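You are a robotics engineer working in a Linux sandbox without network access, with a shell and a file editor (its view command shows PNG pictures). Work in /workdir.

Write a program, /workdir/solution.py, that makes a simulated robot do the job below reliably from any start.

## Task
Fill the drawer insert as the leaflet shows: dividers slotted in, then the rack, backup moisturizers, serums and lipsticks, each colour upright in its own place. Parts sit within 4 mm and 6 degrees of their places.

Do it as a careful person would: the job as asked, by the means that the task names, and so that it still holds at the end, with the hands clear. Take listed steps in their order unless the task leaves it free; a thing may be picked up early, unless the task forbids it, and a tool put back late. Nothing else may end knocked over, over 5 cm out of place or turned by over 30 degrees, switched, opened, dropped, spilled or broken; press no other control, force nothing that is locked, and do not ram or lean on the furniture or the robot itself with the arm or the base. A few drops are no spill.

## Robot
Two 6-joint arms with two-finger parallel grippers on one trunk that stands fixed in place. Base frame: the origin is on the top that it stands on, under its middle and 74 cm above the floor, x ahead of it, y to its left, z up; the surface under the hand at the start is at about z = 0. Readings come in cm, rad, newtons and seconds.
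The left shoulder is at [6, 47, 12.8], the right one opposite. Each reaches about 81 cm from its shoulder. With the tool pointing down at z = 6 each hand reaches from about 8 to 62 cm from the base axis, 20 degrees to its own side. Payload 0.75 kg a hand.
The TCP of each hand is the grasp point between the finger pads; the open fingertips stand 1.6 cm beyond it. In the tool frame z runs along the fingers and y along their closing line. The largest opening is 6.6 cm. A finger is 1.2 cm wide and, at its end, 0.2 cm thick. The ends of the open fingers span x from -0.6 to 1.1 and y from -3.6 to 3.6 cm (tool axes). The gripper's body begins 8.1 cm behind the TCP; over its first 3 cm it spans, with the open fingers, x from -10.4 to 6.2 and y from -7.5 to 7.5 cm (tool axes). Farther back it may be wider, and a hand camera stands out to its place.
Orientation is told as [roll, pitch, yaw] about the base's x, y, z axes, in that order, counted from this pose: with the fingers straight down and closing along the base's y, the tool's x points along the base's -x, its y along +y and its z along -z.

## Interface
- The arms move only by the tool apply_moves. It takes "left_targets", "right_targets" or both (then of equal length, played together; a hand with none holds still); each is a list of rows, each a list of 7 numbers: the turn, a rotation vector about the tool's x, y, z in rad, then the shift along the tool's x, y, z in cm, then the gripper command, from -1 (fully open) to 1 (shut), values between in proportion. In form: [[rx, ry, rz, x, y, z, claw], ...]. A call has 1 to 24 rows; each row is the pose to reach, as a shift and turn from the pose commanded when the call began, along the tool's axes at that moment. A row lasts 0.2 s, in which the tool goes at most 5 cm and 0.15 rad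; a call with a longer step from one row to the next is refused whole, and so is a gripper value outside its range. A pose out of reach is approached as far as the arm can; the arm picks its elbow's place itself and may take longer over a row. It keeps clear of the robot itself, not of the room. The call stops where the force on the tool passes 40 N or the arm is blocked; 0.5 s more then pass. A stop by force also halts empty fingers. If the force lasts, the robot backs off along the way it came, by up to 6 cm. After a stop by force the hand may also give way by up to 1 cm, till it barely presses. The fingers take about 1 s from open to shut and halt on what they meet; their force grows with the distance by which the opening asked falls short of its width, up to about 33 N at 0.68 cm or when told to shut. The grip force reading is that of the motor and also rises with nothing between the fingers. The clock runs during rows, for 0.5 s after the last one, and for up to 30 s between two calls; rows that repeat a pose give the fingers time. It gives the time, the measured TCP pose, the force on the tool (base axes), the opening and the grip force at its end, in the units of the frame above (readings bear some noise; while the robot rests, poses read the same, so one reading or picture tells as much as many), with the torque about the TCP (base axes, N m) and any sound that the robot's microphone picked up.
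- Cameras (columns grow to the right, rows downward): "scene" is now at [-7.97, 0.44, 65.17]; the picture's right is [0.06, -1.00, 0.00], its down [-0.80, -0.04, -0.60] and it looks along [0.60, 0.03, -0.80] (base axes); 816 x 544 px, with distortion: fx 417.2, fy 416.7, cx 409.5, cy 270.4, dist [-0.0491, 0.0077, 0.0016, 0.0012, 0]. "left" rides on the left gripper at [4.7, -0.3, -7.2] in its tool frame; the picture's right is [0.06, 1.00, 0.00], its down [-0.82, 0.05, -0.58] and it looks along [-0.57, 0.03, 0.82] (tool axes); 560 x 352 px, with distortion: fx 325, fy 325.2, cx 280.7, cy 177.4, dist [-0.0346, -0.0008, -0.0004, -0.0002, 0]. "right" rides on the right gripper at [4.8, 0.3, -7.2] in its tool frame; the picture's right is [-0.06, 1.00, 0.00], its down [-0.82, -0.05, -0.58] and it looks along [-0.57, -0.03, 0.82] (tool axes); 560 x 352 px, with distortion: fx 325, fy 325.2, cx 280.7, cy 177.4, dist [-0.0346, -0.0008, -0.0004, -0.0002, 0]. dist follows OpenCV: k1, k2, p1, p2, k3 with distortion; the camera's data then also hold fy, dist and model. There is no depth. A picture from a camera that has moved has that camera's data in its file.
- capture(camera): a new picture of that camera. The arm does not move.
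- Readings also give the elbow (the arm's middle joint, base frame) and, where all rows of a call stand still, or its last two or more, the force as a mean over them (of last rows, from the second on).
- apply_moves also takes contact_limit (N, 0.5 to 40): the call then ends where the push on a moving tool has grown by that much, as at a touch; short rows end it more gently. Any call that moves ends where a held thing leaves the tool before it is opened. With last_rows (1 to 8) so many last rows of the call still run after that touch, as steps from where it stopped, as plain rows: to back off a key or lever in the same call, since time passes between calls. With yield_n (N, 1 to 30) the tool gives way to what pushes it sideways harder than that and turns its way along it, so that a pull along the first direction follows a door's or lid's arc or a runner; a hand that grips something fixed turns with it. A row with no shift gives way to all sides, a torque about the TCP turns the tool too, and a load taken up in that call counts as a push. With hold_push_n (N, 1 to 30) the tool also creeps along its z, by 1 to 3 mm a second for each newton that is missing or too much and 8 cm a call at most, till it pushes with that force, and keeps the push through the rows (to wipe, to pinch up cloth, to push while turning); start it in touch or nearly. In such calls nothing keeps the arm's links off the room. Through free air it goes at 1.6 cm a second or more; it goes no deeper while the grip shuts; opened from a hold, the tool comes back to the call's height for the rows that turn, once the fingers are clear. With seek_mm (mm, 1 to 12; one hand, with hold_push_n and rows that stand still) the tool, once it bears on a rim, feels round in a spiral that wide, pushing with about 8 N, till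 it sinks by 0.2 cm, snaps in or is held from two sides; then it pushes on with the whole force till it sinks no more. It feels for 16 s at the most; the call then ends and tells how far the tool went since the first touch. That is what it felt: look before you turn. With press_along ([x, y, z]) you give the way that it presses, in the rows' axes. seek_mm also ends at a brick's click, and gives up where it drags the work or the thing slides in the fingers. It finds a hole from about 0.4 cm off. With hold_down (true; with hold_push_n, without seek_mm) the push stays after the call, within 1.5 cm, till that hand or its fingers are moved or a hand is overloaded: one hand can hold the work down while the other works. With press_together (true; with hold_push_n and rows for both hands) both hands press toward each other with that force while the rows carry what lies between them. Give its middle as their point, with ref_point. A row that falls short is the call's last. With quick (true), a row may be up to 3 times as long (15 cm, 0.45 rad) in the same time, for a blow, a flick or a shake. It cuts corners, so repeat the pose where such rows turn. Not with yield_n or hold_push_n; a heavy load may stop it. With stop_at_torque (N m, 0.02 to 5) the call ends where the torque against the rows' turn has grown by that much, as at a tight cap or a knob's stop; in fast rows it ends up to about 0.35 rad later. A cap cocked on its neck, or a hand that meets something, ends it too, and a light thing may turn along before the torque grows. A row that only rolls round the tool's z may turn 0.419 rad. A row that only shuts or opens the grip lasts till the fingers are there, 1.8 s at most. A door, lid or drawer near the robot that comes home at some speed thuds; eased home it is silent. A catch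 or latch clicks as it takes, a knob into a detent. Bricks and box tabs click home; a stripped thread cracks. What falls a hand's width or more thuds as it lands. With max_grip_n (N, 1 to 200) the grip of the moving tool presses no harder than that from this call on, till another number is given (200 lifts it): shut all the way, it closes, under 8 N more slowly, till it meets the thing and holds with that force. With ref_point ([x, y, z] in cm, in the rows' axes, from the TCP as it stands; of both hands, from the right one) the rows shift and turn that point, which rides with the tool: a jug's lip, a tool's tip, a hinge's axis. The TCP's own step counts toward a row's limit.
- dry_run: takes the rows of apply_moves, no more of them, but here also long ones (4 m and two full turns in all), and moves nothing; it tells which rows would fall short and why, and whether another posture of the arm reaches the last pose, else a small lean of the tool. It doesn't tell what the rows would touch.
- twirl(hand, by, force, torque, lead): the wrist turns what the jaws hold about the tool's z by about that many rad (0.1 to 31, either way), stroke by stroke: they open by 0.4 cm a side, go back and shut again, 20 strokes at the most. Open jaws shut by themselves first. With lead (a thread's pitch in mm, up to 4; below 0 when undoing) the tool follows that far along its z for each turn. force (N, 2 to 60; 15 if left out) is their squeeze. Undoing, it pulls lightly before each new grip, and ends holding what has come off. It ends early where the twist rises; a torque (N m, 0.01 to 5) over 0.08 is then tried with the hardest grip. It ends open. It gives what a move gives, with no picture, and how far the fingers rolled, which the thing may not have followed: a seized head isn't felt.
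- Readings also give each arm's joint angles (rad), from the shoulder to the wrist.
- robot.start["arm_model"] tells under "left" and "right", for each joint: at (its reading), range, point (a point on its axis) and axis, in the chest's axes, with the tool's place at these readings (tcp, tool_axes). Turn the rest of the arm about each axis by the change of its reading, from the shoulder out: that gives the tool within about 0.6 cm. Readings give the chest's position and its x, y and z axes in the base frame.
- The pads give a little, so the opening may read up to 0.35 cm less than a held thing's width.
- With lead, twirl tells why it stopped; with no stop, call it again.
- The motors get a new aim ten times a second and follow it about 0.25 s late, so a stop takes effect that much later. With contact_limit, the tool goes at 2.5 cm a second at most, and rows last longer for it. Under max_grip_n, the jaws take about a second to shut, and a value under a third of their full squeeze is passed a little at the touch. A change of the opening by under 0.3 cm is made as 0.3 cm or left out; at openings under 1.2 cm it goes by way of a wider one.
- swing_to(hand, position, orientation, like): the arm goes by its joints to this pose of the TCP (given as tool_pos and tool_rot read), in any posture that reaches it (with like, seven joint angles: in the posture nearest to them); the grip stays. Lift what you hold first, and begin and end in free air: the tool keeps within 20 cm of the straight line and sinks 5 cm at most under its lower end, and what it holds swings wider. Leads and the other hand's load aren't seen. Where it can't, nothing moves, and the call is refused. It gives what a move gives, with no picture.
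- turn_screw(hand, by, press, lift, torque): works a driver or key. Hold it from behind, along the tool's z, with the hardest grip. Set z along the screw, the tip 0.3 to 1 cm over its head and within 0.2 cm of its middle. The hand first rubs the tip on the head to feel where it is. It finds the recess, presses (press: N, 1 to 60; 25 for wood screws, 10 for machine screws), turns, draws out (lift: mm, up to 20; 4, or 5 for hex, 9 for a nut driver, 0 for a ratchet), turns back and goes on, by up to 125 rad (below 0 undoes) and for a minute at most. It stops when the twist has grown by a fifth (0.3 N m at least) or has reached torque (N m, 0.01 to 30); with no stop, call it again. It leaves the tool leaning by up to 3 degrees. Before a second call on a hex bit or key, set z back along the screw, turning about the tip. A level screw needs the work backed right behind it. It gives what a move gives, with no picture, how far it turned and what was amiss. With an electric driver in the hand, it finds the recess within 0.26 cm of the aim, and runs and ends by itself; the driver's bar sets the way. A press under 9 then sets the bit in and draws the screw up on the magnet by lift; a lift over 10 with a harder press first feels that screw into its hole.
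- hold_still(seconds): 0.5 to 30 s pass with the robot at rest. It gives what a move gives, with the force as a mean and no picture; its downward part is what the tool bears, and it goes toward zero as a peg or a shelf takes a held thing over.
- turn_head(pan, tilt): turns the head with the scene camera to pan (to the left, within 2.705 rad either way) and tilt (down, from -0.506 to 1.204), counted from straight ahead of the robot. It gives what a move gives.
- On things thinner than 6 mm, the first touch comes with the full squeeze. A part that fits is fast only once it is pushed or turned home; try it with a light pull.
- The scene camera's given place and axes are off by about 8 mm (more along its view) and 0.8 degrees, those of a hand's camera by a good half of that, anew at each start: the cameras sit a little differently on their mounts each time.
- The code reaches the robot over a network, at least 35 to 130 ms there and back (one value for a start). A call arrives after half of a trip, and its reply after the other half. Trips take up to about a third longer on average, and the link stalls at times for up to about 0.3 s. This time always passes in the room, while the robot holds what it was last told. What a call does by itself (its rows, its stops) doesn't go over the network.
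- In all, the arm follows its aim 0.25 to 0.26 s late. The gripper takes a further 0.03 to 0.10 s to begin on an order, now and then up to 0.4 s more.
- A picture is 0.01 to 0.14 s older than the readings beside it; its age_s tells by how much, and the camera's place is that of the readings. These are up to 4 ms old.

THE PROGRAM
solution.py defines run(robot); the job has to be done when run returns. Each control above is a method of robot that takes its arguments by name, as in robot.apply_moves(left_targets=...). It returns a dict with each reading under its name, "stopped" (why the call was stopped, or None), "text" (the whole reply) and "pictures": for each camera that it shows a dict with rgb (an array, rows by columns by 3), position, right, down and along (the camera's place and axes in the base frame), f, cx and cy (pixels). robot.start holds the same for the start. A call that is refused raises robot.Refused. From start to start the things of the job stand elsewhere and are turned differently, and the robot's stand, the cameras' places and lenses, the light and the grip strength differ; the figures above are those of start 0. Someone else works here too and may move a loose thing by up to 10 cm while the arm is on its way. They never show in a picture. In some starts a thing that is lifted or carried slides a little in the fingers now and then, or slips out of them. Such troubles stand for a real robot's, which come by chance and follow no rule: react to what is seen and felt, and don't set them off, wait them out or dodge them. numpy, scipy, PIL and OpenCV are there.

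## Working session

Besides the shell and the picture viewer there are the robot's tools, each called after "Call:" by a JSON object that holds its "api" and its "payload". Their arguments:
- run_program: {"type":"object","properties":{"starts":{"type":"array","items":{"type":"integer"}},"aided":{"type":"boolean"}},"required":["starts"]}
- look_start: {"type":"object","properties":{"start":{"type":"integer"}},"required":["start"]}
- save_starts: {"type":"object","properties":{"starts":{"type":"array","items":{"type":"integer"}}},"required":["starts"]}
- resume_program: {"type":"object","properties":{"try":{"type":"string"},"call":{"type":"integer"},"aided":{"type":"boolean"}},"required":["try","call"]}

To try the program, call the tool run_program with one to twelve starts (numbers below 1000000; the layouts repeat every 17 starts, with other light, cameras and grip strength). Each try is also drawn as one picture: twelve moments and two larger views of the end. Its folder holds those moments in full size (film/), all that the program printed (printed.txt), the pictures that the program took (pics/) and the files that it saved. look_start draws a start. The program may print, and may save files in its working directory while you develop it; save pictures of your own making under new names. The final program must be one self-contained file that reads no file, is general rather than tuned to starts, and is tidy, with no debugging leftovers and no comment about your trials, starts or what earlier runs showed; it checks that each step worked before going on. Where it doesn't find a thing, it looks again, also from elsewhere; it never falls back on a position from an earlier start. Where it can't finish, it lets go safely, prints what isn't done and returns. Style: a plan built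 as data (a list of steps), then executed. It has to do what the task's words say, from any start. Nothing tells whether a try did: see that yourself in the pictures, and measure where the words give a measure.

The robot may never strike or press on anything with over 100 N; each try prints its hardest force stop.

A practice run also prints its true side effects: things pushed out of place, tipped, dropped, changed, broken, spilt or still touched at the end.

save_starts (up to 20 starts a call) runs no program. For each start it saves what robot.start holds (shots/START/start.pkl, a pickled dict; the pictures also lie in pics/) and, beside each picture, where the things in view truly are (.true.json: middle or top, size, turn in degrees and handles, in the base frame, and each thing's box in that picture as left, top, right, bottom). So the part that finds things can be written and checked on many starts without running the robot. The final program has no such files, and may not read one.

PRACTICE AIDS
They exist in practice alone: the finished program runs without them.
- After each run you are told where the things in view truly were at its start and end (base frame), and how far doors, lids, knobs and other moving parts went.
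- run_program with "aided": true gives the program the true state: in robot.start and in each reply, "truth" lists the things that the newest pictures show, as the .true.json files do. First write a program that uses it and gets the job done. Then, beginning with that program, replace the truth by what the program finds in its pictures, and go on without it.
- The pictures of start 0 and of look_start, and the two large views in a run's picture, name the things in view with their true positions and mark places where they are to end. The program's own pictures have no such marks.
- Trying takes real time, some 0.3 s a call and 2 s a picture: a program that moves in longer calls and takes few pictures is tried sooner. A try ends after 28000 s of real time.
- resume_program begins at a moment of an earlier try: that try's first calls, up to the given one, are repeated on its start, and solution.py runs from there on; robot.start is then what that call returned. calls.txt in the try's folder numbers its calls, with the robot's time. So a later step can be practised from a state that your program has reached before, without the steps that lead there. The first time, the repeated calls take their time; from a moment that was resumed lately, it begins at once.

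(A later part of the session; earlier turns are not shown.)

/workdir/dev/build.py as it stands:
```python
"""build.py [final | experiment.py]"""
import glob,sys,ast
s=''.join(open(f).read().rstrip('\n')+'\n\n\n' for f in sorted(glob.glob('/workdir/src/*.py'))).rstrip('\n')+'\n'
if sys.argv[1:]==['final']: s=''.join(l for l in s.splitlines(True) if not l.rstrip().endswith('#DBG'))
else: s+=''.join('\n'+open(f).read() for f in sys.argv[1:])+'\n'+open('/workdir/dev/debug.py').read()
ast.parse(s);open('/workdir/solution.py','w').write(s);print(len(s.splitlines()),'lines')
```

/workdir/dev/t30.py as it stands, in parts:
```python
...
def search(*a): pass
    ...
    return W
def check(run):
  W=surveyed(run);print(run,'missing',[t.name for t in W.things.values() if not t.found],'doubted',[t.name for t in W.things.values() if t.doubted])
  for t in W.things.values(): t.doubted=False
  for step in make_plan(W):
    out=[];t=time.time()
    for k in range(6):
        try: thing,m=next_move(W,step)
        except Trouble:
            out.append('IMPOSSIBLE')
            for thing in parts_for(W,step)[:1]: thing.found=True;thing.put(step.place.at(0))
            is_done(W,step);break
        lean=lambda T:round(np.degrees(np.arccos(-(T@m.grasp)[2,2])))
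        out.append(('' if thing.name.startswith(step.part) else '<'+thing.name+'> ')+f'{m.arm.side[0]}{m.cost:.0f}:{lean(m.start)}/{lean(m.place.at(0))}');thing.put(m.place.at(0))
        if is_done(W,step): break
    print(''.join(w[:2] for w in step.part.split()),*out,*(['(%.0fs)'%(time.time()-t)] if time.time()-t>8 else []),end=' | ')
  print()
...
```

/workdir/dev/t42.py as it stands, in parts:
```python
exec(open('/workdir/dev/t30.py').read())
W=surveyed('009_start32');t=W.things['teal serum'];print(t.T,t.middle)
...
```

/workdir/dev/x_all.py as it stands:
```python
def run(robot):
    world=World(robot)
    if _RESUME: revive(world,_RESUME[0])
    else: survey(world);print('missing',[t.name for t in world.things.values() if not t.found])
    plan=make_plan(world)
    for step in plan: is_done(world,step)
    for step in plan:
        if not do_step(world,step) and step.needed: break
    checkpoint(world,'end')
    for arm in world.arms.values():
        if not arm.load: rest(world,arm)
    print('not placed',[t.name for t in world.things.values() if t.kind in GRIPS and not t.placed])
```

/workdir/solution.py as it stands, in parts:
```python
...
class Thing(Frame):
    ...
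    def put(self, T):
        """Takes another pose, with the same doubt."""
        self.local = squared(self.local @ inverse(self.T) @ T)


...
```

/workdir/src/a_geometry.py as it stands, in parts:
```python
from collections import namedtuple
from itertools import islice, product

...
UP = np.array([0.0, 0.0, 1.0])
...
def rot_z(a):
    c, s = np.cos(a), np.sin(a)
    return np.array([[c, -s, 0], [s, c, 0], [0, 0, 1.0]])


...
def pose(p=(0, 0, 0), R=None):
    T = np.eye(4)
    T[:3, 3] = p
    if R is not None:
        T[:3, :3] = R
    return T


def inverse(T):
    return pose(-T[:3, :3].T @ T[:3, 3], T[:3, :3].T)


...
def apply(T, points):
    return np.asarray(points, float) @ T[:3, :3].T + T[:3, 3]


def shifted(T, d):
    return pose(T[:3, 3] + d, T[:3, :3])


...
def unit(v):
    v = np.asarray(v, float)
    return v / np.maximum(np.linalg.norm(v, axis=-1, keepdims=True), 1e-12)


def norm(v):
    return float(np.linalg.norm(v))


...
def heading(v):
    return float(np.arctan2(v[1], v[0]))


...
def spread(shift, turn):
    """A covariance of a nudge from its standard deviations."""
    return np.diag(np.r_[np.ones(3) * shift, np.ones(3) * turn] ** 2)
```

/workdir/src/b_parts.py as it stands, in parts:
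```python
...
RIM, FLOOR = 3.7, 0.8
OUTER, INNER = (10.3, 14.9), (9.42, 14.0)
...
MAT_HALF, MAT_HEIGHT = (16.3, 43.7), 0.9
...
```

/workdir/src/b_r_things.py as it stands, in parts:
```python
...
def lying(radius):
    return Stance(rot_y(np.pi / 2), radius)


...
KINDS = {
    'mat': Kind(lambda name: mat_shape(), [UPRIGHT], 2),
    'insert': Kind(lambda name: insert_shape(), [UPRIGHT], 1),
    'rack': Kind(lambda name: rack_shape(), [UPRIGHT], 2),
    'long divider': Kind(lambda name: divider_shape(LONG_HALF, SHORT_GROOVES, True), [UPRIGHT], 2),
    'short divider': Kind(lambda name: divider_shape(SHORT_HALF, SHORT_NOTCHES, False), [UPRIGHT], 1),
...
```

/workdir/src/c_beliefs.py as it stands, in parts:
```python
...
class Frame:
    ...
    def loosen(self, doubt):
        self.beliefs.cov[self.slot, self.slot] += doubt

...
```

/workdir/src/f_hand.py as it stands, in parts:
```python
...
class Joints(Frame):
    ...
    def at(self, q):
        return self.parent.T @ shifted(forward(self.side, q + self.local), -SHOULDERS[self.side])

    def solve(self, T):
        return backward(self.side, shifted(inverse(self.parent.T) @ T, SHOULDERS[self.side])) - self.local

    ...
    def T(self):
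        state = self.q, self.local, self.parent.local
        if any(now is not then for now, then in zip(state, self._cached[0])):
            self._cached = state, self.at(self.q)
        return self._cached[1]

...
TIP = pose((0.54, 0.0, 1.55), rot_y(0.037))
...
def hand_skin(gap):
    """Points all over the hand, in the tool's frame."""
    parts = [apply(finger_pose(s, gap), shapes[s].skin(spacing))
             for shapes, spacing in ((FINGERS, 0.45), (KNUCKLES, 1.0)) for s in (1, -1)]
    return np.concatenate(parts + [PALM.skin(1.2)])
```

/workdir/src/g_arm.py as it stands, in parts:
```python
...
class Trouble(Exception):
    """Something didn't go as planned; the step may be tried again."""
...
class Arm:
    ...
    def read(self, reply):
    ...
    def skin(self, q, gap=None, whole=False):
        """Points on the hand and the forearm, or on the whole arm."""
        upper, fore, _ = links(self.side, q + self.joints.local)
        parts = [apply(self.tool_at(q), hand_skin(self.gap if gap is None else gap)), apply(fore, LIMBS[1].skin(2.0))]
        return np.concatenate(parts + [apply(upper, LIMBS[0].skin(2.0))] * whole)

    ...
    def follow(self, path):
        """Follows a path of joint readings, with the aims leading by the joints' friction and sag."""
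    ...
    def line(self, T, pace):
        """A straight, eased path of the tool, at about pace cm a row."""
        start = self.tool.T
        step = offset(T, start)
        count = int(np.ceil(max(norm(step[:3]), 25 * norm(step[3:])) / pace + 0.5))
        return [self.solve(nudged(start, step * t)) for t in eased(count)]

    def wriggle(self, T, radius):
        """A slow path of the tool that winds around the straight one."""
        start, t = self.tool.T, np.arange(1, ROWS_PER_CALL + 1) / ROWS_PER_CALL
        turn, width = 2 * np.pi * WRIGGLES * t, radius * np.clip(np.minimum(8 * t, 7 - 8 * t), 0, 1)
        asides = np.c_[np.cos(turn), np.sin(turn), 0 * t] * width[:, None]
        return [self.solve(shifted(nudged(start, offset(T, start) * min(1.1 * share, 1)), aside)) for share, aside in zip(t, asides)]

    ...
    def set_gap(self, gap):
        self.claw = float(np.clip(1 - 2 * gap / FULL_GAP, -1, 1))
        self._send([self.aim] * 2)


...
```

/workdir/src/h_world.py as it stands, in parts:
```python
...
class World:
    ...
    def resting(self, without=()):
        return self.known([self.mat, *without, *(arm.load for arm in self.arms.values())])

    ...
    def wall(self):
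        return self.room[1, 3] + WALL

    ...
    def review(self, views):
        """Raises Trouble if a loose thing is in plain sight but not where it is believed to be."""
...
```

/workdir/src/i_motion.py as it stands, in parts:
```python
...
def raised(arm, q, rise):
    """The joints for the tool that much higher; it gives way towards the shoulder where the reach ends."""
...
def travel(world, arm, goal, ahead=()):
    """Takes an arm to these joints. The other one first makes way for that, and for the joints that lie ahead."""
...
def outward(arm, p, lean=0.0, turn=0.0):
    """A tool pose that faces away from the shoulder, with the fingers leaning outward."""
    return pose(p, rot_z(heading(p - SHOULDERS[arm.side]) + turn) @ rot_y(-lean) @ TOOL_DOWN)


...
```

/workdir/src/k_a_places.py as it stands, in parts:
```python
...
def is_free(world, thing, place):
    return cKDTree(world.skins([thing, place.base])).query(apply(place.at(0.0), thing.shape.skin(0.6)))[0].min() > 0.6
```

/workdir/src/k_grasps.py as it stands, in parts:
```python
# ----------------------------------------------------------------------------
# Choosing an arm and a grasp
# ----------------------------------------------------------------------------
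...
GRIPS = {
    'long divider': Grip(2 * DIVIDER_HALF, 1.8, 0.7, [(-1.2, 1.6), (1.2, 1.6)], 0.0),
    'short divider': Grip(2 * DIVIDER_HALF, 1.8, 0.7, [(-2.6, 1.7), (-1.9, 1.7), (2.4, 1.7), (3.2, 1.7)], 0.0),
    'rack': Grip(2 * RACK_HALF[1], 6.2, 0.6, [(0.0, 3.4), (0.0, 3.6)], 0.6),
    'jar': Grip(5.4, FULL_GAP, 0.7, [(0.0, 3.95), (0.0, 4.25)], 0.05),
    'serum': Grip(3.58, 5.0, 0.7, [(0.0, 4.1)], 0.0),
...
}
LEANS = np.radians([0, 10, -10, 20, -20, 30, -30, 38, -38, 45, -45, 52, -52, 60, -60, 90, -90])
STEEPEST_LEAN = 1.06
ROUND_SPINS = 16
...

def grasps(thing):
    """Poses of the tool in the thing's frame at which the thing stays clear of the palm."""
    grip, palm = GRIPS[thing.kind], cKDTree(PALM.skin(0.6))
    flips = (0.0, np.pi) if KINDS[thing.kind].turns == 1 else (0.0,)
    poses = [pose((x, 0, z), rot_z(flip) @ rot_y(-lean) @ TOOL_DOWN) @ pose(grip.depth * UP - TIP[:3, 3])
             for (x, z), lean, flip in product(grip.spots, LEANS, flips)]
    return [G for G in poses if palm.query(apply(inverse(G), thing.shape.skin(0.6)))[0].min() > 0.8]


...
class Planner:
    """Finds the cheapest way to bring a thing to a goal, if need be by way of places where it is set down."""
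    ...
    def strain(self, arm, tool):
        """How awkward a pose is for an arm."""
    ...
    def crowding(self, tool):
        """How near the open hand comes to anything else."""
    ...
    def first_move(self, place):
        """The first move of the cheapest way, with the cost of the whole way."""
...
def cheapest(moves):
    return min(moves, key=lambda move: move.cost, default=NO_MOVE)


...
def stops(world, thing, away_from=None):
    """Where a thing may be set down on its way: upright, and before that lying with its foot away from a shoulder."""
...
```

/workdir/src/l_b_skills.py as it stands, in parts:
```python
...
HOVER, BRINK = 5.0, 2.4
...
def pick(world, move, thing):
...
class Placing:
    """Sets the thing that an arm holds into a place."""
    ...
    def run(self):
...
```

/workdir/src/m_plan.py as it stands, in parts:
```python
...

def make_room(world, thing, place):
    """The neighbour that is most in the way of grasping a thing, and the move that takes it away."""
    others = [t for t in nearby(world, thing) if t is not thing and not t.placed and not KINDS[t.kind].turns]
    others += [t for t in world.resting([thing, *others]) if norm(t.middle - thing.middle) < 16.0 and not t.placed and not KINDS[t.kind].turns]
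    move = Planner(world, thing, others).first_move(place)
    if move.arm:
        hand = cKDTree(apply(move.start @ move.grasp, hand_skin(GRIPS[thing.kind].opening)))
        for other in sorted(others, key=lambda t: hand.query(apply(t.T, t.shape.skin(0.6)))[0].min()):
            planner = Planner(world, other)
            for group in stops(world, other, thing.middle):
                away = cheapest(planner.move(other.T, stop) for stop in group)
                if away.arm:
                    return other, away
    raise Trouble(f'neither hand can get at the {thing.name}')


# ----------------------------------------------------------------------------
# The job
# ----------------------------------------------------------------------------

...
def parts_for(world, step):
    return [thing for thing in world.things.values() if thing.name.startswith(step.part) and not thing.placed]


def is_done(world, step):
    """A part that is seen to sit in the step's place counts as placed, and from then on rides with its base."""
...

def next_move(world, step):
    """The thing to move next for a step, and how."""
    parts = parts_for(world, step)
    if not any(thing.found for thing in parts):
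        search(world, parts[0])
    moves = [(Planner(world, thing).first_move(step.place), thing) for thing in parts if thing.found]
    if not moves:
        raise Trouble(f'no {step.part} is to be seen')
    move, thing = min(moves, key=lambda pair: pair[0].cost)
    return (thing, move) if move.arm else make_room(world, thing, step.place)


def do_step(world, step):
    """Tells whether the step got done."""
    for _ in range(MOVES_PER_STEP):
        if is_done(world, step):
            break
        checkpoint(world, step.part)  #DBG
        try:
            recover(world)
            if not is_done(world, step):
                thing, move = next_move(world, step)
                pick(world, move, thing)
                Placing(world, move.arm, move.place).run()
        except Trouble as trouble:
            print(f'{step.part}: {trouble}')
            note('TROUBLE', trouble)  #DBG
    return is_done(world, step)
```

View /workdir/v/a.png

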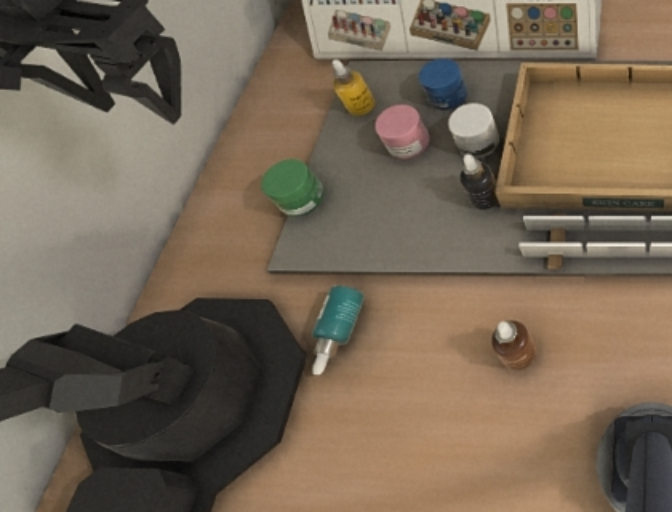

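```bash
cd /workdir; export OMP_NUM_THREADS=1; python3 - <<'E'
def sub(f,a,b):
    s=open(f).read(); assert s.count(a)==1,(f,a,s.count(a)); open(f,'w').write(s.replace(a,b))
f='src/k_grasps.py'
sub(f,"LEANS = np.radians([0, 10, -10, 20, -20, 30, -30, 38, -38, 45, -45, 52, -52, 60, -60, 90, -90])\n",
"""# How far the fingers may lean from a thing's axis; round things may also be grasped lying.
LEANS = np.radians([0, 10, 20, 30, 38, 45])
ROUND_LEANS = np.r_[LEANS, np.radians([52, 60, 90, 110, 125])]
""")
sub(f,"""    flips = (0.0, np.pi) if KINDS[thing.kind].turns == 1 else (0.0,)
""","""    flips = (0.0, np.pi) if KINDS[thing.kind].turns == 1 else (0.0,)
    leans = LEANS if KINDS[thing.kind].turns else ROUND_LEANS
""")
sub(f,"product(grip.spots, LEANS, flips)]","product(grip.spots, np.r_[leans, -leans[1:]], flips)]")
sub(f,"""def grasps(thing):
""","""@cache
def grasps(thing):
""")
sub('src/a_geometry.py',"from itertools import","from functools import cache\nfrom itertools import")
f='src/l_b_skills.py'
open(f,'a').write('''

def transfer(world, thing, move):
    pick(world, move, thing)
    Placing(world, move.arm, move.place).run()


SHOVE, SHOVE_START = 2.6, 2.0


def shove_insert(world, thing):
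    """Draws the insert away from a thing, with the fingers against the inside of the opposite wall."""
    insert, planner = world.insert, Planner(world, thing)
    beside = apply(inverse(insert.T), thing.middle)[:2]
    axis = int(np.argmax(np.abs(beside) - OUTER))
    way, along = -np.sign(beside[axis]) * np.eye(3)[axis], np.eye(3)[1 - axis]
    push = unit(insert.T[:3, :3] @ way * [1, 1, 0])
    choices = []
    for arm, aside, lean in product(world.arms.values(), (0.0, 3.0, -3.0), LEANS):
        spot = apply(insert.T, way * (INNER[axis] - SHOVE_START) + aside * along + (FLOOR + 1.2) * UP)
        tool = outward(arm, spot, lean) @ pose(-TIP[:3, 3])
        end = shifted(tool, (SHOVE_START + SHOVE - 0.7) * push)
        choices.append((abs(aside) + planner.strain(arm, tool) + planner.strain(arm, end) + planner.crowding(tool), arm, tool, end))
    cost, arm, tool, end = min(choices, key=lambda choice: choice[0])
    if cost == np.inf:
        raise Trouble('neither hand can move the insert')
    travel(world, arm, raised(arm, arm.solve(tool), HOVER), [arm.solve(tool), arm.solve(end)])
    arm.set_gap(0.0)
    arm.follow(arm.line(tool, 0.6))
    insert.doubted = True
    arm.follow(arm.line(end, 0.3))
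    arm.follow(arm.line(shifted(end, -push), 0.5))
    insert.put(pose(np.r_[(insert.T[:3, 3] + SHOVE * push)[:2], MAT_HEIGHT], rot_z(heading(insert.T[:3, 0]))))
    insert.loosen(spread((0.4, 0.4, 0.05), (0.003, 0.003, 0.03)))
''')
f='src/m_plan.py'
s=open(f).read()
a=s.index('def make_room(');b=s.index('# ----------------------------------------------------------------------------\n# The job')
s=s[:a]+'''def make_room(world, thing, place):
    """Takes away the neighbour that is most in the way of grasping a thing."""
    others = [t for t in world.resting([thing]) if norm(t.middle - thing.middle) < 16.0 and not t.placed and not KINDS[t.kind].turns]
    move = Planner(world, thing, others).first_move(place)
    if move.arm:
        hand = cKDTree(apply(move.start @ move.grasp, hand_skin(GRIPS[thing.kind].opening)))
        for other in sorted(others, key=lambda t: hand.query(apply(t.T, t.shape.skin(0.6)))[0].min()):
            planner = Planner(world, other)
            for group in stops(world, other, thing.middle):
                away = cheapest(planner.move(other.T, stop) for stop in group)
                if away.arm:
                    return transfer(world, other, away)
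    outside = np.any(np.abs(apply(inverse(world.insert.T), thing.middle)[:2]) > OUTER)
    if outside and not world.insert.shoved and Planner(world, thing, [world.insert]).first_move(place).arm:
        return shove_insert(world, thing)
    raise Trouble(f'neither hand can get at the {thing.name}')


'''.replace("not world.insert.shoved and ","")+s[b:]
a=s.index('def next_move(');b=s.index('def do_step(')
s=s[:a]+'''def advance(world, step):
    """Makes the next move for a step."""
    parts = parts_for(world, step)
    if not any(thing.found for thing in parts):
        search(world, parts[0])
    moves = [(Planner(world, thing).first_move(step.place), thing) for thing in parts if thing.found]
    if not moves:
        raise Trouble(f'no {step.part} is to be seen')
    move, thing = min(moves, key=lambda pair: pair[0].cost)
    if move.arm:
        transfer(world, thing, move)
    else:
        make_room(world, thing, step.place)


'''+s[b:]
s=s.replace('''                thing, move = next_move(world, step)
                pick(world, move, thing)
                Placing(world, move.arm, move.place).run()
''','''                advance(world, step)
''')
open(f,'w').write(s)
f='dev/t30.py'
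s=open(f).read()
s=s.replace("try: thing,m=next_move(W,step)","try: OUT[:]=[step,out];advance(W,step)")
a=s.index("        lean=lambda");b=s.index("        if is_done(W,step): break")
s=s[:a]+s[b:]
s=s.replace("def check(run):","""OUT=[]
def transfer(W,thing,m):
    step,out=OUT;lean=lambda T:round(np.degrees(np.arccos(-(T@m.grasp)[2,2])))
    out.append(('' if thing.name.startswith(step.part) else '<'+thing.name+'> ')+f'{m.arm.side[0]}{m.cost:.0f}:{lean(m.start)}/{lean(m.place.at(0))}');thing.put(m.place.at(0))
_shove=shove_insert
def shove_insert(W,t): _shove(W,t);OUT[1].append('SHOVE');W.insert.doubted=False
def check(run):""")
open(f,'w').write(s)
E
(python3 dev/t30.py 009_start32 008_start11 > /tmp/a.txt 2>&1 &  python3 -m cProfile -o /tmp/prof dev/t30.py 008_start8 > /tmp/b.txt 2>&1; wait); cat /tmp/a.txt /tmp/b.txt; python3 -c "
import pstats;pstats.Stats('/tmp/prof').sort_stats('cumtime').print_stats(22)" | tail -24 | cut -c1-130
```

```text
009_start32 missing [] doubted []
lodi l5:0/0 | lodi l10:0/0 | shdi r11:10/10 l5:10/10 (10s) | shdi r6:20/20 | shdi r8:10/10 | ra r6:10/10 | grja l7:30/30 | pija l5:20/20 | blja l5:10/10 | whja l5:10/10 | tese l29:35/35 l13:30/60 | yese l5:10/10 | blse l4:0/0 | brse l4:0/0 | reli r9:29/60 | pili r5:20/20 | orli r4:10/10 | puli r4:0/0 | blli r4:0/0 | 
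008_start11 missing [] doubted []
lodi l5:0/3 | lodi SHOVE l5:0/0 | shdi r10:10/10 l4:0/0 (14s) | shdi r7:30/30 | shdi r10:20/20 | ra r6:10/10 | grja l7:31/30 | pija l5:20/20 | blja l5:10/10 | whja l5:10/10 | tese l6:21/20 | yese l4:10/10 | blse l4:0/0 | brse l4:0/0 | reli l11:29/60 | pili r6:30/30 | orli r5:20/20 | puli r4:10/10 | blli r4:1/0 | 
008_start8 missing [] doubted []
lodi l5:0/0 | lodi l5:0/0 | shdi r10:10/10 l4:0/0 (11s) | shdi r11:30/30 | shdi r8:0/0 | ra r7:21/20 | grja l6:30/30 | pija l5:20/20 | blja l5:10/10 | whja l5:10/10 | tese l5:20/20 | yese l4:10/10 | blse l4:0/0 | brse l4:0/0 | reli r13:0/0 r9:30/60 | pili r6:30/30 | orli r5:20/20 | puli r4:10/10 | blli r4:0/0 | 
    399/1    0.010    0.000   27.757   27.757 {built-in method builtins.exec}
        1    0.000    0.000   27.757   27.757 dev/t30.py:1(<module>)
        1    0.000    0.000   27.393   27.393 dev/t30.py:18(check)
       21    0.005    0.000   27.263    1.298 /workdir/src/m_plan.py:96(advance)
       27    0.001    0.000   26.134    0.968 /workdir/src/k_grasps.py:106(first_move)
      148    0.021    0.000   22.086    0.149 /workdir/src/k_grasps.py:94(move)
    26065    0.085    0.000   22.060    0.001 /workdir/src/k_grasps.py:83(hold)
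     7757    0.120    0.000   17.667    0.002 /workdir/src/k_grasps.py:73(crowding)
     7757   10.738    0.001   14.986    0.002 /workdir/src/i_motion.py:19(clearance)
    13708    5.821    0.000    6.030    0.000 /workdir/src/i_motion.py:24(fixture_clearance)
       55    0.005    0.000    4.044    0.074 /workdir/src/k_grasps.py:146(stops)
    14449    0.023    0.000    3.863    0.000 {built-in method builtins.sorted}
    41668    0.049    0.000    3.837    0.000 /workdir/src/k_grasps.py:87(<genexpr>)
    30054    0.121    0.000    3.788    0.000 /workdir/src/k_grasps.py:61(strain)
      132    2.022    0.015    2.791    0.021 /workdir/src/k_a_places.py:40(is_free)
    45314    0.068    0.000    2.592    0.000 /workdir/src/g_arm.py:62(solve)
    45314    0.120    0.000    2.266    0.000 /workdir/src/f_hand.py:64(solve)
    45316    0.775    0.000    1.734    0.000 /workdir/src/f_hand.py:33(backward)
       64    1.064    0.017    1.246    0.019 /workdir/src/k_grasps.py:126(free_spots)
   206319    1.154    0.000    1.154    0.000 {method 'reduce' of 'numpy.ufunc' objects}
       27    0.001    0.000    1.119    0.041 /workdir/src/k_grasps.py:54(__init__)
```

```bash
cd /workdir; sed -i 's/query(apply(place.at(0.0), thing.shape.skin(0.6)))\[0\].min() > 0.6/query(apply(place.at(0.0), thing.shape.skin(0.6)), distance_upper_bound=1.0)[0].min() > 0.6/' src/k_a_places.py; python3 dev/build.py dev/x_all.py
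cp -r src bak/src_008
```

```text
2475 lines
```

Call:
{"api": "run_program", "payload": {"starts": [34,37,39,42,45,49], "aided": true}}

```text
start 34: the program ran to its end; ended at 1184 s after 751 calls; force stops 0; side effects: face serum brown is still touched; picture: runs/015_start34/film.png
truly, at the start (base frame, cm): drawer insert middle [39.7, 5.4, 2.8], turned -90.0 degrees; long divider middle [25.2, 5.4, 2.3], turned -90.0 degrees; long divider middle [21.8, 5.4, 2.3], turned -90.0 degrees; short divider middle [43.6, -14.1, 2.3], turned 0.0 degrees; short divider middle [43.6, -17.6, 2.3], turned 0.0 degrees; short divider middle [43.6, -21.1, 2.3], turned 0.0 degrees; backup moisturizer middle [35.3, 29.7, 3.3], turned -59.0 degrees; backup moisturizer middle [35.9, 39.2, 3.3], turned -147.0 degrees; backup moisturizer middle [42.0, 47.9, 3.3], turned -84.0 degrees; backup moisturizer middle [24.0, 45.5, 3.3], turned 75.0 degrees; face serum middle [11.9, 31.0, 1.8], turned 88.0 degrees; face serum middle [29.5, 25.4, 5.4], turned -83.0 degrees; face serum middle [34.6, 48.8, 5.4], turned -82.0 degrees; face serum middle [21.3, 38.8, 5.4], turned -89.0 degrees; lipstick rack middle [34.4, -38.0, 3.0], turned 30.0 degrees; lipstick middle [12.9, -0.7, 3.7], turned 45.0 degrees
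truly, at the end (base frame, cm): drawer insert middle [40.0, 5.4, 2.8], turned -90.0 degrees; long divider middle [42.8, 5.4, 3.2], turned -90.0 degrees; long divider middle [36.8, 5.3, 3.2], turned -90.0 degrees; short divider middle [42.7, 12.5, 3.2], turned 0.0 degrees; short divider middle [42.7, 5.4, 3.2], turned 0.0 degrees; short divider middle [42.7, -1.7, 3.2], turned 0.0 degrees; backup moisturizer middle [46.2, 16.0, 4.2], turned -91.0 degrees; backup moisturizer middle [46.1, 8.9, 4.2], turned -179.0 degrees; backup moisturizer middle [46.2, 1.8, 4.2], turned -108.0 degrees; backup moisturizer middle [46.1, -5.3, 4.2], turned 123.0 degrees; face serum middle [21.7, 5.0, 12.1], turned 160.0 degrees; face serum middle [39.8, 1.7, 6.3], turned -109.0 degrees; face serum middle [39.7, -5.3, 6.3], turned 177.0 degrees; lipstick rack middle [33.0, 5.3, 3.9], turned 90.0 degrees; lipstick middle [12.9, -0.7, 3.7], turned 45.0 degrees; lipstick middle [27.5, -18.0, 4.6], turned 55.0 degrees
m to get there
red lipstick: the left arm has no room to get there
red lipstick: the left arm has no room to get there
red lipstick: the left arm has no room to get there
red lipstick: the left arm has no room to get there
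red lipstick: the left arm has no room to get there
red lipstick: the left arm has no room to get there
red lipstick: the left arm has no room to get there
red lipstick: the left arm has no room to get there
pink lipstick: the left arm has no room to get there
pink lipstick: the left arm has no room to get there
pink lipstick: the left arm has no room to get there
pink lipstick: the left arm has no room to get there
pink lipstick: the left arm has no room to get there
pink lipstick: the left arm has no room to get there
pink lipstick: the left arm has no room to get there
pink lipstick: the left arm has no room to get there
pink lipstick: the left arm has no room to get there
orange lipstick: the left arm has no room to get there
orange lipstick: the left arm has no room to get there
orange lipstick: the left arm has no room to get there
orange lipstick: the left arm has no room to get there
orange lipstick: the left arm has no room to get there
orange lipstick: the left arm has no room to get there
orange lipstick: the left arm has no room to get there
orange lipstick: the left arm has no room to get there
orange lipstick: the left arm has no room to get there
purple lipstick: the left arm has no room to get there
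purple lipstick: the left arm has no room to get there
purple lipstick: the left arm has no room to get there
purple lipstick: the left arm has no room to get there
purple lipstick: the left arm has no room to get there
purple lipstick: the left arm has no room to get there
purple lipstick: the left arm has no room to get there
purple lipstick: the left arm has no room to get there
purple lipstick: the left arm has no room to get there
black lipstick: the left arm has no room to get there
black lipstick: the left arm has no room to get there
black lipstick: the left arm has no room to get there
black lipstick: the left arm has no room to get there
black lipstick: the left arm has no room to get there
black lipstick: the left arm has no room to get there
black lipstick: the left arm has no room to get there
black lipstick: the left arm has no room to get there
black lipstick: the left arm has no room to get there
not placed ['brown serum', 'red lipstick', 'pink lipstick', 'orange lipstick', 'purple lipstick', 'black lipstick']

start 37: the program ran to its end; ended at 1651 s after 928 calls; force stops 0; side effects: none; picture: runs/015_start37/film.png
truly, at the start (base frame, cm): drawer insert middle [39.7, 5.4, 2.8], turned -90.0 degrees; long divider middle [25.2, 5.4, 2.3], turned -90.0 degrees; long divider middle [21.8, 5.4, 2.3], turned -90.0 degrees; short divider middle [43.6, -14.1, 2.3], turned 0.0 degrees; short divider middle [43.6, -17.6, 2.3], turned 0.0 degrees; short divider middle [43.6, -21.1, 2.3], turned 0.0 degrees; backup moisturizer middle [23.6, 47.8, 3.3], turned 9.0 degrees; backup moisturizer middle [37.7, 30.5, 3.3], turned 9.0 degrees; backup moisturizer middle [42.1, 47.6, 3.3], turned -87.0 degrees; backup moisturizer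 middle [41.1, 38.0, 3.3], turned -92.0 degrees; face serum middle [13.5, 26.3, 1.8], turned -91.0 degrees; face serum middle [44.3, 25.8, 5.4], turned 168.0 degrees; face serum middle [31.6, 44.8, 5.4], turned -118.0 degrees; face serum middle [15.7, 18.8, 4.5], turned 167.0 degrees; lipstick rack middle [28.6, -36.0, 3.0], turned -6.0 degrees; lipstick middle [25.5, -21.5, 4.6], turned -10.0 degrees
truly, at the end (base frame, cm): drawer insert middle [40.2, 5.4, 2.8], turned -90.0 degrees; long divider middle [43.0, 5.4, 3.2], turned -90.0 degrees; long divider middle [37.0, 5.4, 3.2], turned -90.0 degrees; short divider middle [42.8, 12.5, 3.2], turned 0.0 degrees; short divider middle [42.9, 5.5, 3.2], turned 0.0 degrees; short divider middle [42.9, -1.7, 3.2], turned 0.0 degrees; backup moisturizer middle [46.3, 16.0, 4.2], turned -13.0 degrees; backup moisturizer middle [46.5, 8.9, 4.2], turned -18.0 degrees; backup moisturizer middle [46.5, 1.9, 4.2], turned -137.0 degrees; backup moisturizer middle [46.4, -5.3, 4.2], turned -101.0 degrees; face serum middle [39.9, 15.9, 6.3], turned 120.0 degrees; face serum middle [39.8, 8.9, 6.3], turned -140.0 degrees; face serum middle [40.0, 1.8, 6.3], turned -131.0 degrees; face serum middle [40.1, -5.1, 6.3], turned -156.0 degrees; lipstick rack middle [33.2, 5.5, 3.9], turned -89.0 degrees; lipstick middle [33.1, 15.9, 6.9], turned 33.0 degrees
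missing []
rack: the right arm has no room to get there
brown serum: the left arm has no room to get there
brown serum: the left arm has no room to get there
not placed []

start 39: the program ran to its end; ended at 1972 s after 1206 calls; force stops 0; side effects: none; picture: runs/015_start39/film.png
truly, at the start (base frame, cm): drawer insert middle [39.7, 5.4, 2.8], turned -90.0 degrees; long divider middle [25.2, 5.4, 2.3], turned -90.0 degrees; long divider middle [21.8, 5.4, 2.3], turned -90.0 degrees; short divider middle [43.6, -14.1, 2.3], turned 0.0 degrees; short divider middle [43.6, -17.6, 2.3], turned 0.0 degrees; short divider middle [43.6, -21.1, 2.3], turned 0.0 degrees; backup moisturizer middle [28.7, 48.5, 3.3], turned 164.0 degrees; backup moisturizer middle [40.5, 37.5, 3.3], turned 23.0 degrees; backup moisturizer middle [20.5, 43.8, 3.3], turned 164.0 degrees; backup moisturizer middle [47.1, 27.4, 3.3], turned -63.0 degrees; face serum middle [28.9, 39.2, 5.4], turned -69.0 degrees; face serum middle [29.5, 25.4, 5.4], turned -83.0 degrees; face serum middle [39.0, 45.4, 5.4], turned 99.0 degrees; face serum middle [20.4, 29.7, 5.4], turned -85.0 degrees; lipstick rack middle [36.9, -34.4, 3.0], turned 0.0 degrees; lipstick middle [24.9, -26.5, 4.6], turned -141.0 degrees
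truly, at the end (base frame, cm): drawer insert middle [40.4, 5.9, 2.8], turned -89.0 degrees; long divider middle [37.2, 5.9, 3.2], turned -89.0 degrees; long divider middle [43.2, 5.9, 3.2], turned -89.0 degrees; short divider middle [43.0, 13.0, 3.2], turned 1.0 degrees; short divider middle [43.0, 6.0, 3.2], turned 0.0 degrees; short divider middle [43.2, -1.1, 3.2], turned 0.0 degrees; backup moisturizer middle [46.5, 16.7, 4.2], turned 117.0 degrees; backup moisturizer middle [46.4, 9.4, 4.2], turned 4.0 degrees; backup moisturizer middle [46.6, 2.3, 4.2], turned 115.0 degrees; backup moisturizer middle [46.7, -4.7, 4.2], turned -112.0 degrees; face serum middle [40.0, 16.4, 6.3], turned -66.0 degrees; face serum middle [40.2, 9.3, 6.3], turned -46.0 degrees; face serum middle [40.2, 2.3, 6.3], turned 89.0 degrees; face serum middle [40.3, -4.9, 6.3], turned -56.0 degrees; lipstick rack middle [33.4, 5.9, 3.9], turned 91.0 degrees; lipstick middle [33.2, 16.3, 6.9], turned -145.0 degrees
missing []
short divider: the short divider 3 has shifted too far in the fingers
short divider: the short divider 3 has shifted too far in the fingers
short divider: the short divider 3 has shifted too far in the fingers
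pink jar: the left arm has no room to get there
pink jar: the left arm has no room to get there
orange lipstick: not in sight where it was: short holder
purple lipstick: not in sight where it was: long holder
not placed []

start 42: the program ran to its end; ended at 1673 s after 940 calls; force stops 0; side effects: none; picture: runs/015_start42/film.png
truly, at the start (base frame, cm): drawer insert middle [39.7, 5.4, 2.8], turned -90.0 degrees; long divider middle [25.2, 5.4, 2.3], turned -90.0 degrees; long divider middle [21.8, 5.4, 2.3], turned -90.0 degrees; short divider middle [43.6, -14.1, 2.3], turned 0.0 degrees; short divider middle [43.6, -17.6, 2.3], turned 0.0 degrees; short divider middle [43.6, -21.1, 2.3], turned 0.0 degrees; backup moisturizer middle [44.3, 29.8, 3.3], turned -60.0 degrees; backup moisturizer middle [46.9, 36.6, 3.3], turned -99.0 degrees; backup moisturizer middle [37.7, 36.8, 3.3], turned -81.0 degrees; backup moisturizer middle [41.2, 47.1, 3.3], turned -36.0 degrees; face serum middle [27.9, 37.3, 5.4], turned 77.0 degrees; face serum middle [35.1, 26.3, 5.4], turned 85.0 degrees; face serum middle [25.1, 48.4, 5.4], turned -1.0 degrees; face serum middle [12.6, 16.4, 4.5], turned -87.0 degrees; lipstick rack middle [31.4, -40.6, 2.8], turned -163.0 degrees; lipstick middle [14.8, 5.7, 1.0], turned 92.0 degrees
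truly, at the end (base frame, cm): drawer insert middle [40.2, 5.6, 2.8], turned -89.0 degrees; long divider middle [37.0, 5.6, 3.2], turned -89.0 degrees; long divider middle [43.0, 5.6, 3.2], turned -89.0 degrees; short divider middle [42.8, 12.8, 3.2], turned 1.0 degrees; short divider middle [42.8, 5.7, 3.2], turned 1.0 degrees; short divider middle [42.9, -1.4, 3.2], turned 1.0 degrees; backup moisturizer middle [46.4, 16.4, 4.2], turned -83.0 degrees; backup moisturizer middle [46.4, 9.2, 4.2], turned -73.0 degrees; backup moisturizer middle [46.5, 2.2, 4.2], turned -112.0 degrees; backup moisturizer middle [46.6, -5.0, 4.2], turned -48.0 degrees; face serum middle [40.1, 16.2, 6.3], turned 84.0 degrees; face serum middle [39.8, 9.1, 6.3], turned 114.0 degrees; face serum middle [40.1, 2.1, 6.3], turned -30.0 degrees; face serum middle [40.3, -5.1, 6.3], turned -56.0 degrees; lipstick rack middle [33.2, 5.7, 3.9], turned -89.0 degrees; lipstick middle [33.0, 16.0, 6.9], turned 12.0 degrees
missing []
short divider: the right arm has no room to get there
short divider: the right arm has no room to get there
black lipstick: not in sight where it was: short holder
not placed []

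start 45: the program ran to its end; ended at 1742 s after 1043 calls; force stops 0; side effects: none; picture: runs/015_start45/film.png
truly, at the start (base frame, cm): drawer insert middle [36.3, 4.6, 3.2], turned -89.0 degrees; long divider middle [25.2, 5.4, 2.3], turned -90.0 degrees; long divider middle [21.8, 5.4, 2.3], turned -90.0 degrees; short divider middle [43.6, -14.1, 2.3], turned 0.0 degrees; short divider middle [43.6, -17.6, 2.3], turned 0.0 degrees; short divider middle [43.6, -21.1, 2.3], turned 0.0 degrees; backup moisturizer middle [37.9, 27.6, 3.3], turned -117.0 degrees; backup moisturizer middle [46.7, 48.3, 3.3], turned 32.0 degrees; backup moisturizer middle [37.7, 36.8, 3.3], turned -81.0 degrees; backup moisturizer middle [26.0, 48.4, 3.3], turned -117.0 degrees; face serum middle [21.5, 28.1, 5.4], turned 6.0 degrees; face serum middle [29.5, 25.4, 5.4], turned -83.0 degrees; face serum middle [35.1, 47.4, 5.4], turned 122.0 degrees; face serum middle [20.8, 40.8, 5.4], turned -128.0 degrees; lipstick rack middle [36.9, -34.4, 3.0], turned 0.0 degrees; lipstick middle [15.0, -7.6, 0.9], turned -88.0 degrees
truly, at the end (base frame, cm): drawer insert middle [40.0, 4.3, 2.8], turned -89.0 degrees; long divider middle [36.8, 4.4, 3.2], turned -89.0 degrees; long divider middle [42.8, 4.4, 3.2], turned -89.0 degrees; short divider middle [42.7, 11.5, 3.2], turned 0.0 degrees; short divider middle [42.8, 4.4, 3.2], turned 1.0 degrees; short divider middle [42.8, -2.7, 3.2], turned 1.0 degrees; backup moisturizer middle [46.2, 15.2, 4.2], turned -122.0 degrees; backup moisturizer middle [46.2, 7.9, 4.2], turned 28.0 degrees; backup moisturizer middle [46.4, 0.6, 4.2], turned -115.0 degrees; backup moisturizer middle [46.6, -6.1, 4.2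], turned 117.0 degrees; face serum middle [39.9, 15.1, 6.3], turned 64.0 degrees; face serum middle [39.9, 7.9, 6.3], turned -37.0 degrees; face serum middle [39.8, 0.8, 6.3], turned 102.0 degrees; face serum middle [39.9, -6.3, 6.3], turned 102.0 degrees; lipstick rack middle [33.3, 4.4, 3.9], turned 91.0 degrees; lipstick middle [33.3, 14.8, 6.9], turned 111.0 degrees
missing []
teal serum: the left arm has no room to get there
teal serum: not in sight where it was: long holder
red lipstick: the left arm was stopped: stopped in row 5 (left hand): the held thing left the tool; the commanded pose is now the measured one
not placed []

start 49: the program ran to its end; ended at 671 s after 392 calls; force stops 0; side effects: divider short is still touched; picture: runs/015_start49/film.png
truly, at the start (base frame, cm): drawer insert middle [38.0, 3.1, 2.8], turned -91.0 degrees; long divider middle [25.2, 0.4, 2.3], turned -90.0 degrees; long divider middle [21.8, 0.4, 2.3], turned -90.0 degrees; short divider middle [43.6, -19.1, 2.3], turned 0.0 degrees; short divider middle [43.6, -22.6, 2.3], turned 0.0 degrees; short divider middle [43.6, -26.1, 2.3], turned 0.0 degrees; backup moisturizer middle [37.9, 22.6, 3.3], turned -117.0 degrees; backup moisturizer middle [45.8, 28.2, 3.3], turned 130.0 degrees; backup moisturizer middle [37.7, 31.8, 3.3], turned -81.0 degrees; backup moisturizer middle [29.3, 43.2, 3.3], turned -119.0 degrees; face serum middle [10.8, 14.1, 4.5], turned -72.0 degrees; face serum middle [29.5, 20.4, 5.4], turned -83.0 degrees; face serum middle [44.0, 39.9, 5.4], turned -27.0 degrees; face serum middle [12.4, 33.9, 1.8], turned 84.0 degrees; lipstick rack middle [21.4, -33.0, 3.0], turned -176.0 degrees; lipstick middle [14.8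, -11.4, 0.9], turned 99.0 degrees
truly, at the end (base frame, cm): drawer insert middle [38.2, 3.1, 2.8], turned -91.0 degrees; long divider middle [35.0, 3.1, 3.2], turned -91.0 degrees; long divider middle [41.0, 3.0, 3.2], turned -91.0 degrees; short divider middle [41.0, 10.1, 3.2], turned -2.0 degrees; short divider middle [40.0, 2.2, 10.4], turned -2.0 degrees; short divider middle [43.6, -26.1, 2.3], turned 0.0 degrees; backup moisturizer middle [37.9, 22.6, 3.3], turned -117.0 degrees; backup moisturizer middle [45.8, 28.2, 3.3], turned 130.0 degrees; backup moisturizer middle [37.7, 31.8, 3.3], turned -81.0 degrees; backup moisturizer middle [29.3, 43.2, 3.3], turned -119.0 degrees; face serum middle [10.8, 14.1, 4.5], turned -72.0 degrees; face serum middle [29.5, 20.4, 5.4], turned -83.0 degrees; face serum middle [44.0, 39.9, 5.4], turned -27.0 degrees; face serum middle [12.4, 33.9, 1.8], turned 84.0 degrees; lipstick rack middle [21.4, -33.0, 3.0], turned -176.0 degrees; lipstick middle [14.8, -11.4, 0.9], turned 99.0 degrees
missing []
short divider: the short divider 2 does not go in
short divider: the short divider 2 has shifted too far in the fingers
short divider: the right arm has no room to get there
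short divider: the right arm has no room to get there
short divider: the right arm has no room to get there
short divider: the right arm has no room to get there
short divider: the right arm has no room to get there
short divider: the right arm has no room to get there
short divider: the right arm has no room to get there
not placed ['rack', 'white jar', 'blue jar', 'pink jar', 'green jar', 'short divider 1', 'short divider 2', 'brown serum', 'black serum', 'yellow serum', 'teal serum', 'red lipstick', 'pink lipstick', 'orange lipstick', 'purple lipstick', 'black lipstick']
```

```bash
cd /workdir; for r in 34 37 39 42 45 49; do echo "== $r"; grep "DRY" runs/015_start$r/notes.txt | grep -v "every row" | sed 's/row [0-9, ]* (/(/' | awk '{k=$0; sub(/^\[[0-9]*\]/,"",k); if(k!=p) print; p=k}' | cut -c1-230 | head -4; done
```

```text
== 34
[272] DRY right right hand would fall short: (row 22: joint 6 at its end (1 is at the shoulder); short by 0.2 cm and 0.995 rad; another posture of the arm reaches the last pose)
[349] DRY left left hand would fall short: (row 22: joint 6 at its end (1 is at the shoulder); short by 0.5 cm and 1.501 rad; another posture of the arm reaches the last pose)
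[513] DRY left left hand would fall short: (row 20: the arm is stretched; short by 1.4 cm and 5.707 rad; another posture of the arm reaches the last pose)
[656] DRY left left hand would fall short: (row 17: the arm would meet the robot's body; short by 3.4 cm and 0.052 rad; no clear posture reaches the last pose from here; it does with the tool turned by [0.244, 0.384, 0.262] rad ab
== 37
[366] DRY right right hand would fall short: (row 21: joint 6 at its end (1 is at the shoulder); short by 1.4 cm and 2.74 rad; another posture of the arm reaches the last pose)
[675] DRY left left hand would fall short: (row 20: joint 6 at its end (1 is at the shoulder); short by 0.3 cm and 1.623 rad; another posture of the arm reaches the last pose)
== 39
[689] DRY left left hand would fall short: (row 24: the arm would meet the robot's body; short by 3.9 cm and 0.0 rad; no clear posture reaches the last pose from here; it does with the tool turned by [-0.262, 0.419, 0.157] rad abo
[702] DRY left left hand would fall short: (row 20: the arm is stretched; short by 1.5 cm and 5.411 rad; another posture of the arm reaches the last pose)
== 42
[257] DRY right right hand would fall short: (row 22: joint 6 at its end (1 is at the shoulder); short by 0.2 cm and 0.995 rad; another posture of the arm reaches the last pose)
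[258] DRY right right hand would fall short: (row 22: joint 6 at its end (1 is at the shoulder); short by 0.1 cm and 0.995 rad; another posture of the arm reaches the last pose)
== 45
[597] DRY left left hand would fall short: (row 19: the arm is stretched; short by 3.4 cm and 5.603 rad; another posture of the arm reaches the last pose)
== 49
[385] DRY right right hand would fall short: (row 19: joint 6 at its end (1 is at the shoulder); short by 0.2 cm and 0.803 rad; another posture of the arm reaches the last pose)
```

```bash
cd /workdir; for r in 34 37 39 42 45 49; do echo "== $r: $(grep -E "CHECKPOINT|AGAIN|TROUBLE" runs/015_start$r/notes.txt | sed -E 's/^\[([0-9]+)\] CHECKPOINT (.)[a-z]* (..)[a-z]* cpu.*/|\2\3@\1/; s/.*AGAIN.*/A/; s/.*TROUBLE.*/T/; s/.*CHECKPOINT (survey|end|rack) cpu ([0-9]+).*/|\1:\2s/' | tr '\n' ' ' | cut -c1-520)"; done
```

```text
== 34: |survey:38s |ldi@57 |ldi@99 |sdi@142 |sdi@183 |sdi@226 |sdi@270 T |sdi@272 |rack:126s |gja@348 T |gja@349 |pja@388 |bja@427 |wja@463 |tse@500 T |tse@513 T |tse@535 |yse@579 |bse@620 |bse@655 T |bse@656 T |bse@657 |bse@685 T |bse@699 T |bse@701 T |bse@702 T |bse@703 T |bse@704 T |rli@705 T |rli@706 T |rli@707 T |rli@708 T |rli@709 T |rli@710 T |rli@711 T |rli@712 T |rli@713 T |pli@714 T |pli@715 T |pli@716 T |pli@717 T |pli@718 T |pli@719 T |pli@720 T |pli@721 T |pli@722 T |oli@723 T |oli@724 T |oli@725 T |oli@726 T
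== 37: |survey:37s |ldi@57 |ldi@101 A |sdi@155 |sdi@198 |sdi@239 A A A |sdi@328 |rack:146s T |rack:146s |gja@409 |pja@447 |bja@487 |wja@525 |tse@561 |yse@599 |bse@638 |bse@674 T |bse@675 T |bse@689 |rli@743 |pli@781 |oli@817 |pli@853 |bli@887 |end:554s 
== 39: |survey:39s |ldi@57 |ldi@96 |sdi@138 |sdi@178 |sdi@218 A A A T |sdi@285 A A T |sdi@363 A A T |sdi@439 A |sdi@531 |rack:252s |rack:256s |gja@648 |pja@688 T |pja@689 T |pja@702 |bja@754 |wja@790 |tse@826 |yse@863 |bse@901 |bse@936 |rli@972 |pli@1009 A |oli@1063 T |oli@1071 |pli@1113 T |pli@1123 |bli@1168 |end:586s 
== 42: |survey:36s |ldi@54 |ldi@93 |sdi@137 |sdi@176 |sdi@217 |sdi@256 T |sdi@257 T |sdi@258 A A A A A |rack:169s |gja@418 |pja@458 |bja@494 |wja@531 |tse@565 |yse@603 |bse@642 |bse@677 |rli@713 |rli@740 |pli@782 |oli@819 |pli@854 |bli@889 T |bli@897 |end:578s 
== 45: |survey:39s |ldi@57 |ldi@99 |ldi@105 |ldi@120 |sdi@172 |sdi@215 A |sdi@278 A |sdi@346 A |rack:159s |gja@434 |pja@474 |bja@512 |wja@548 |tse@584 T |tse@597 T |tse@619 |yse@667 |bse@708 |bse@745 |rli@783 T |rli@797 |rli@843 |pli@883 |oli@924 |pli@963 |bli@1002 |end:457s 
== 49: |survey:37s |ldi@54 |ldi@91 |sdi@131 |sdi@173 |sdi@213 A A A A A A T |sdi@326 A T |sdi@383 T |sdi@385 T |sdi@386 T |sdi@387 T |sdi@388 T |sdi@389 T |sdi@390 T |end:193s 
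```

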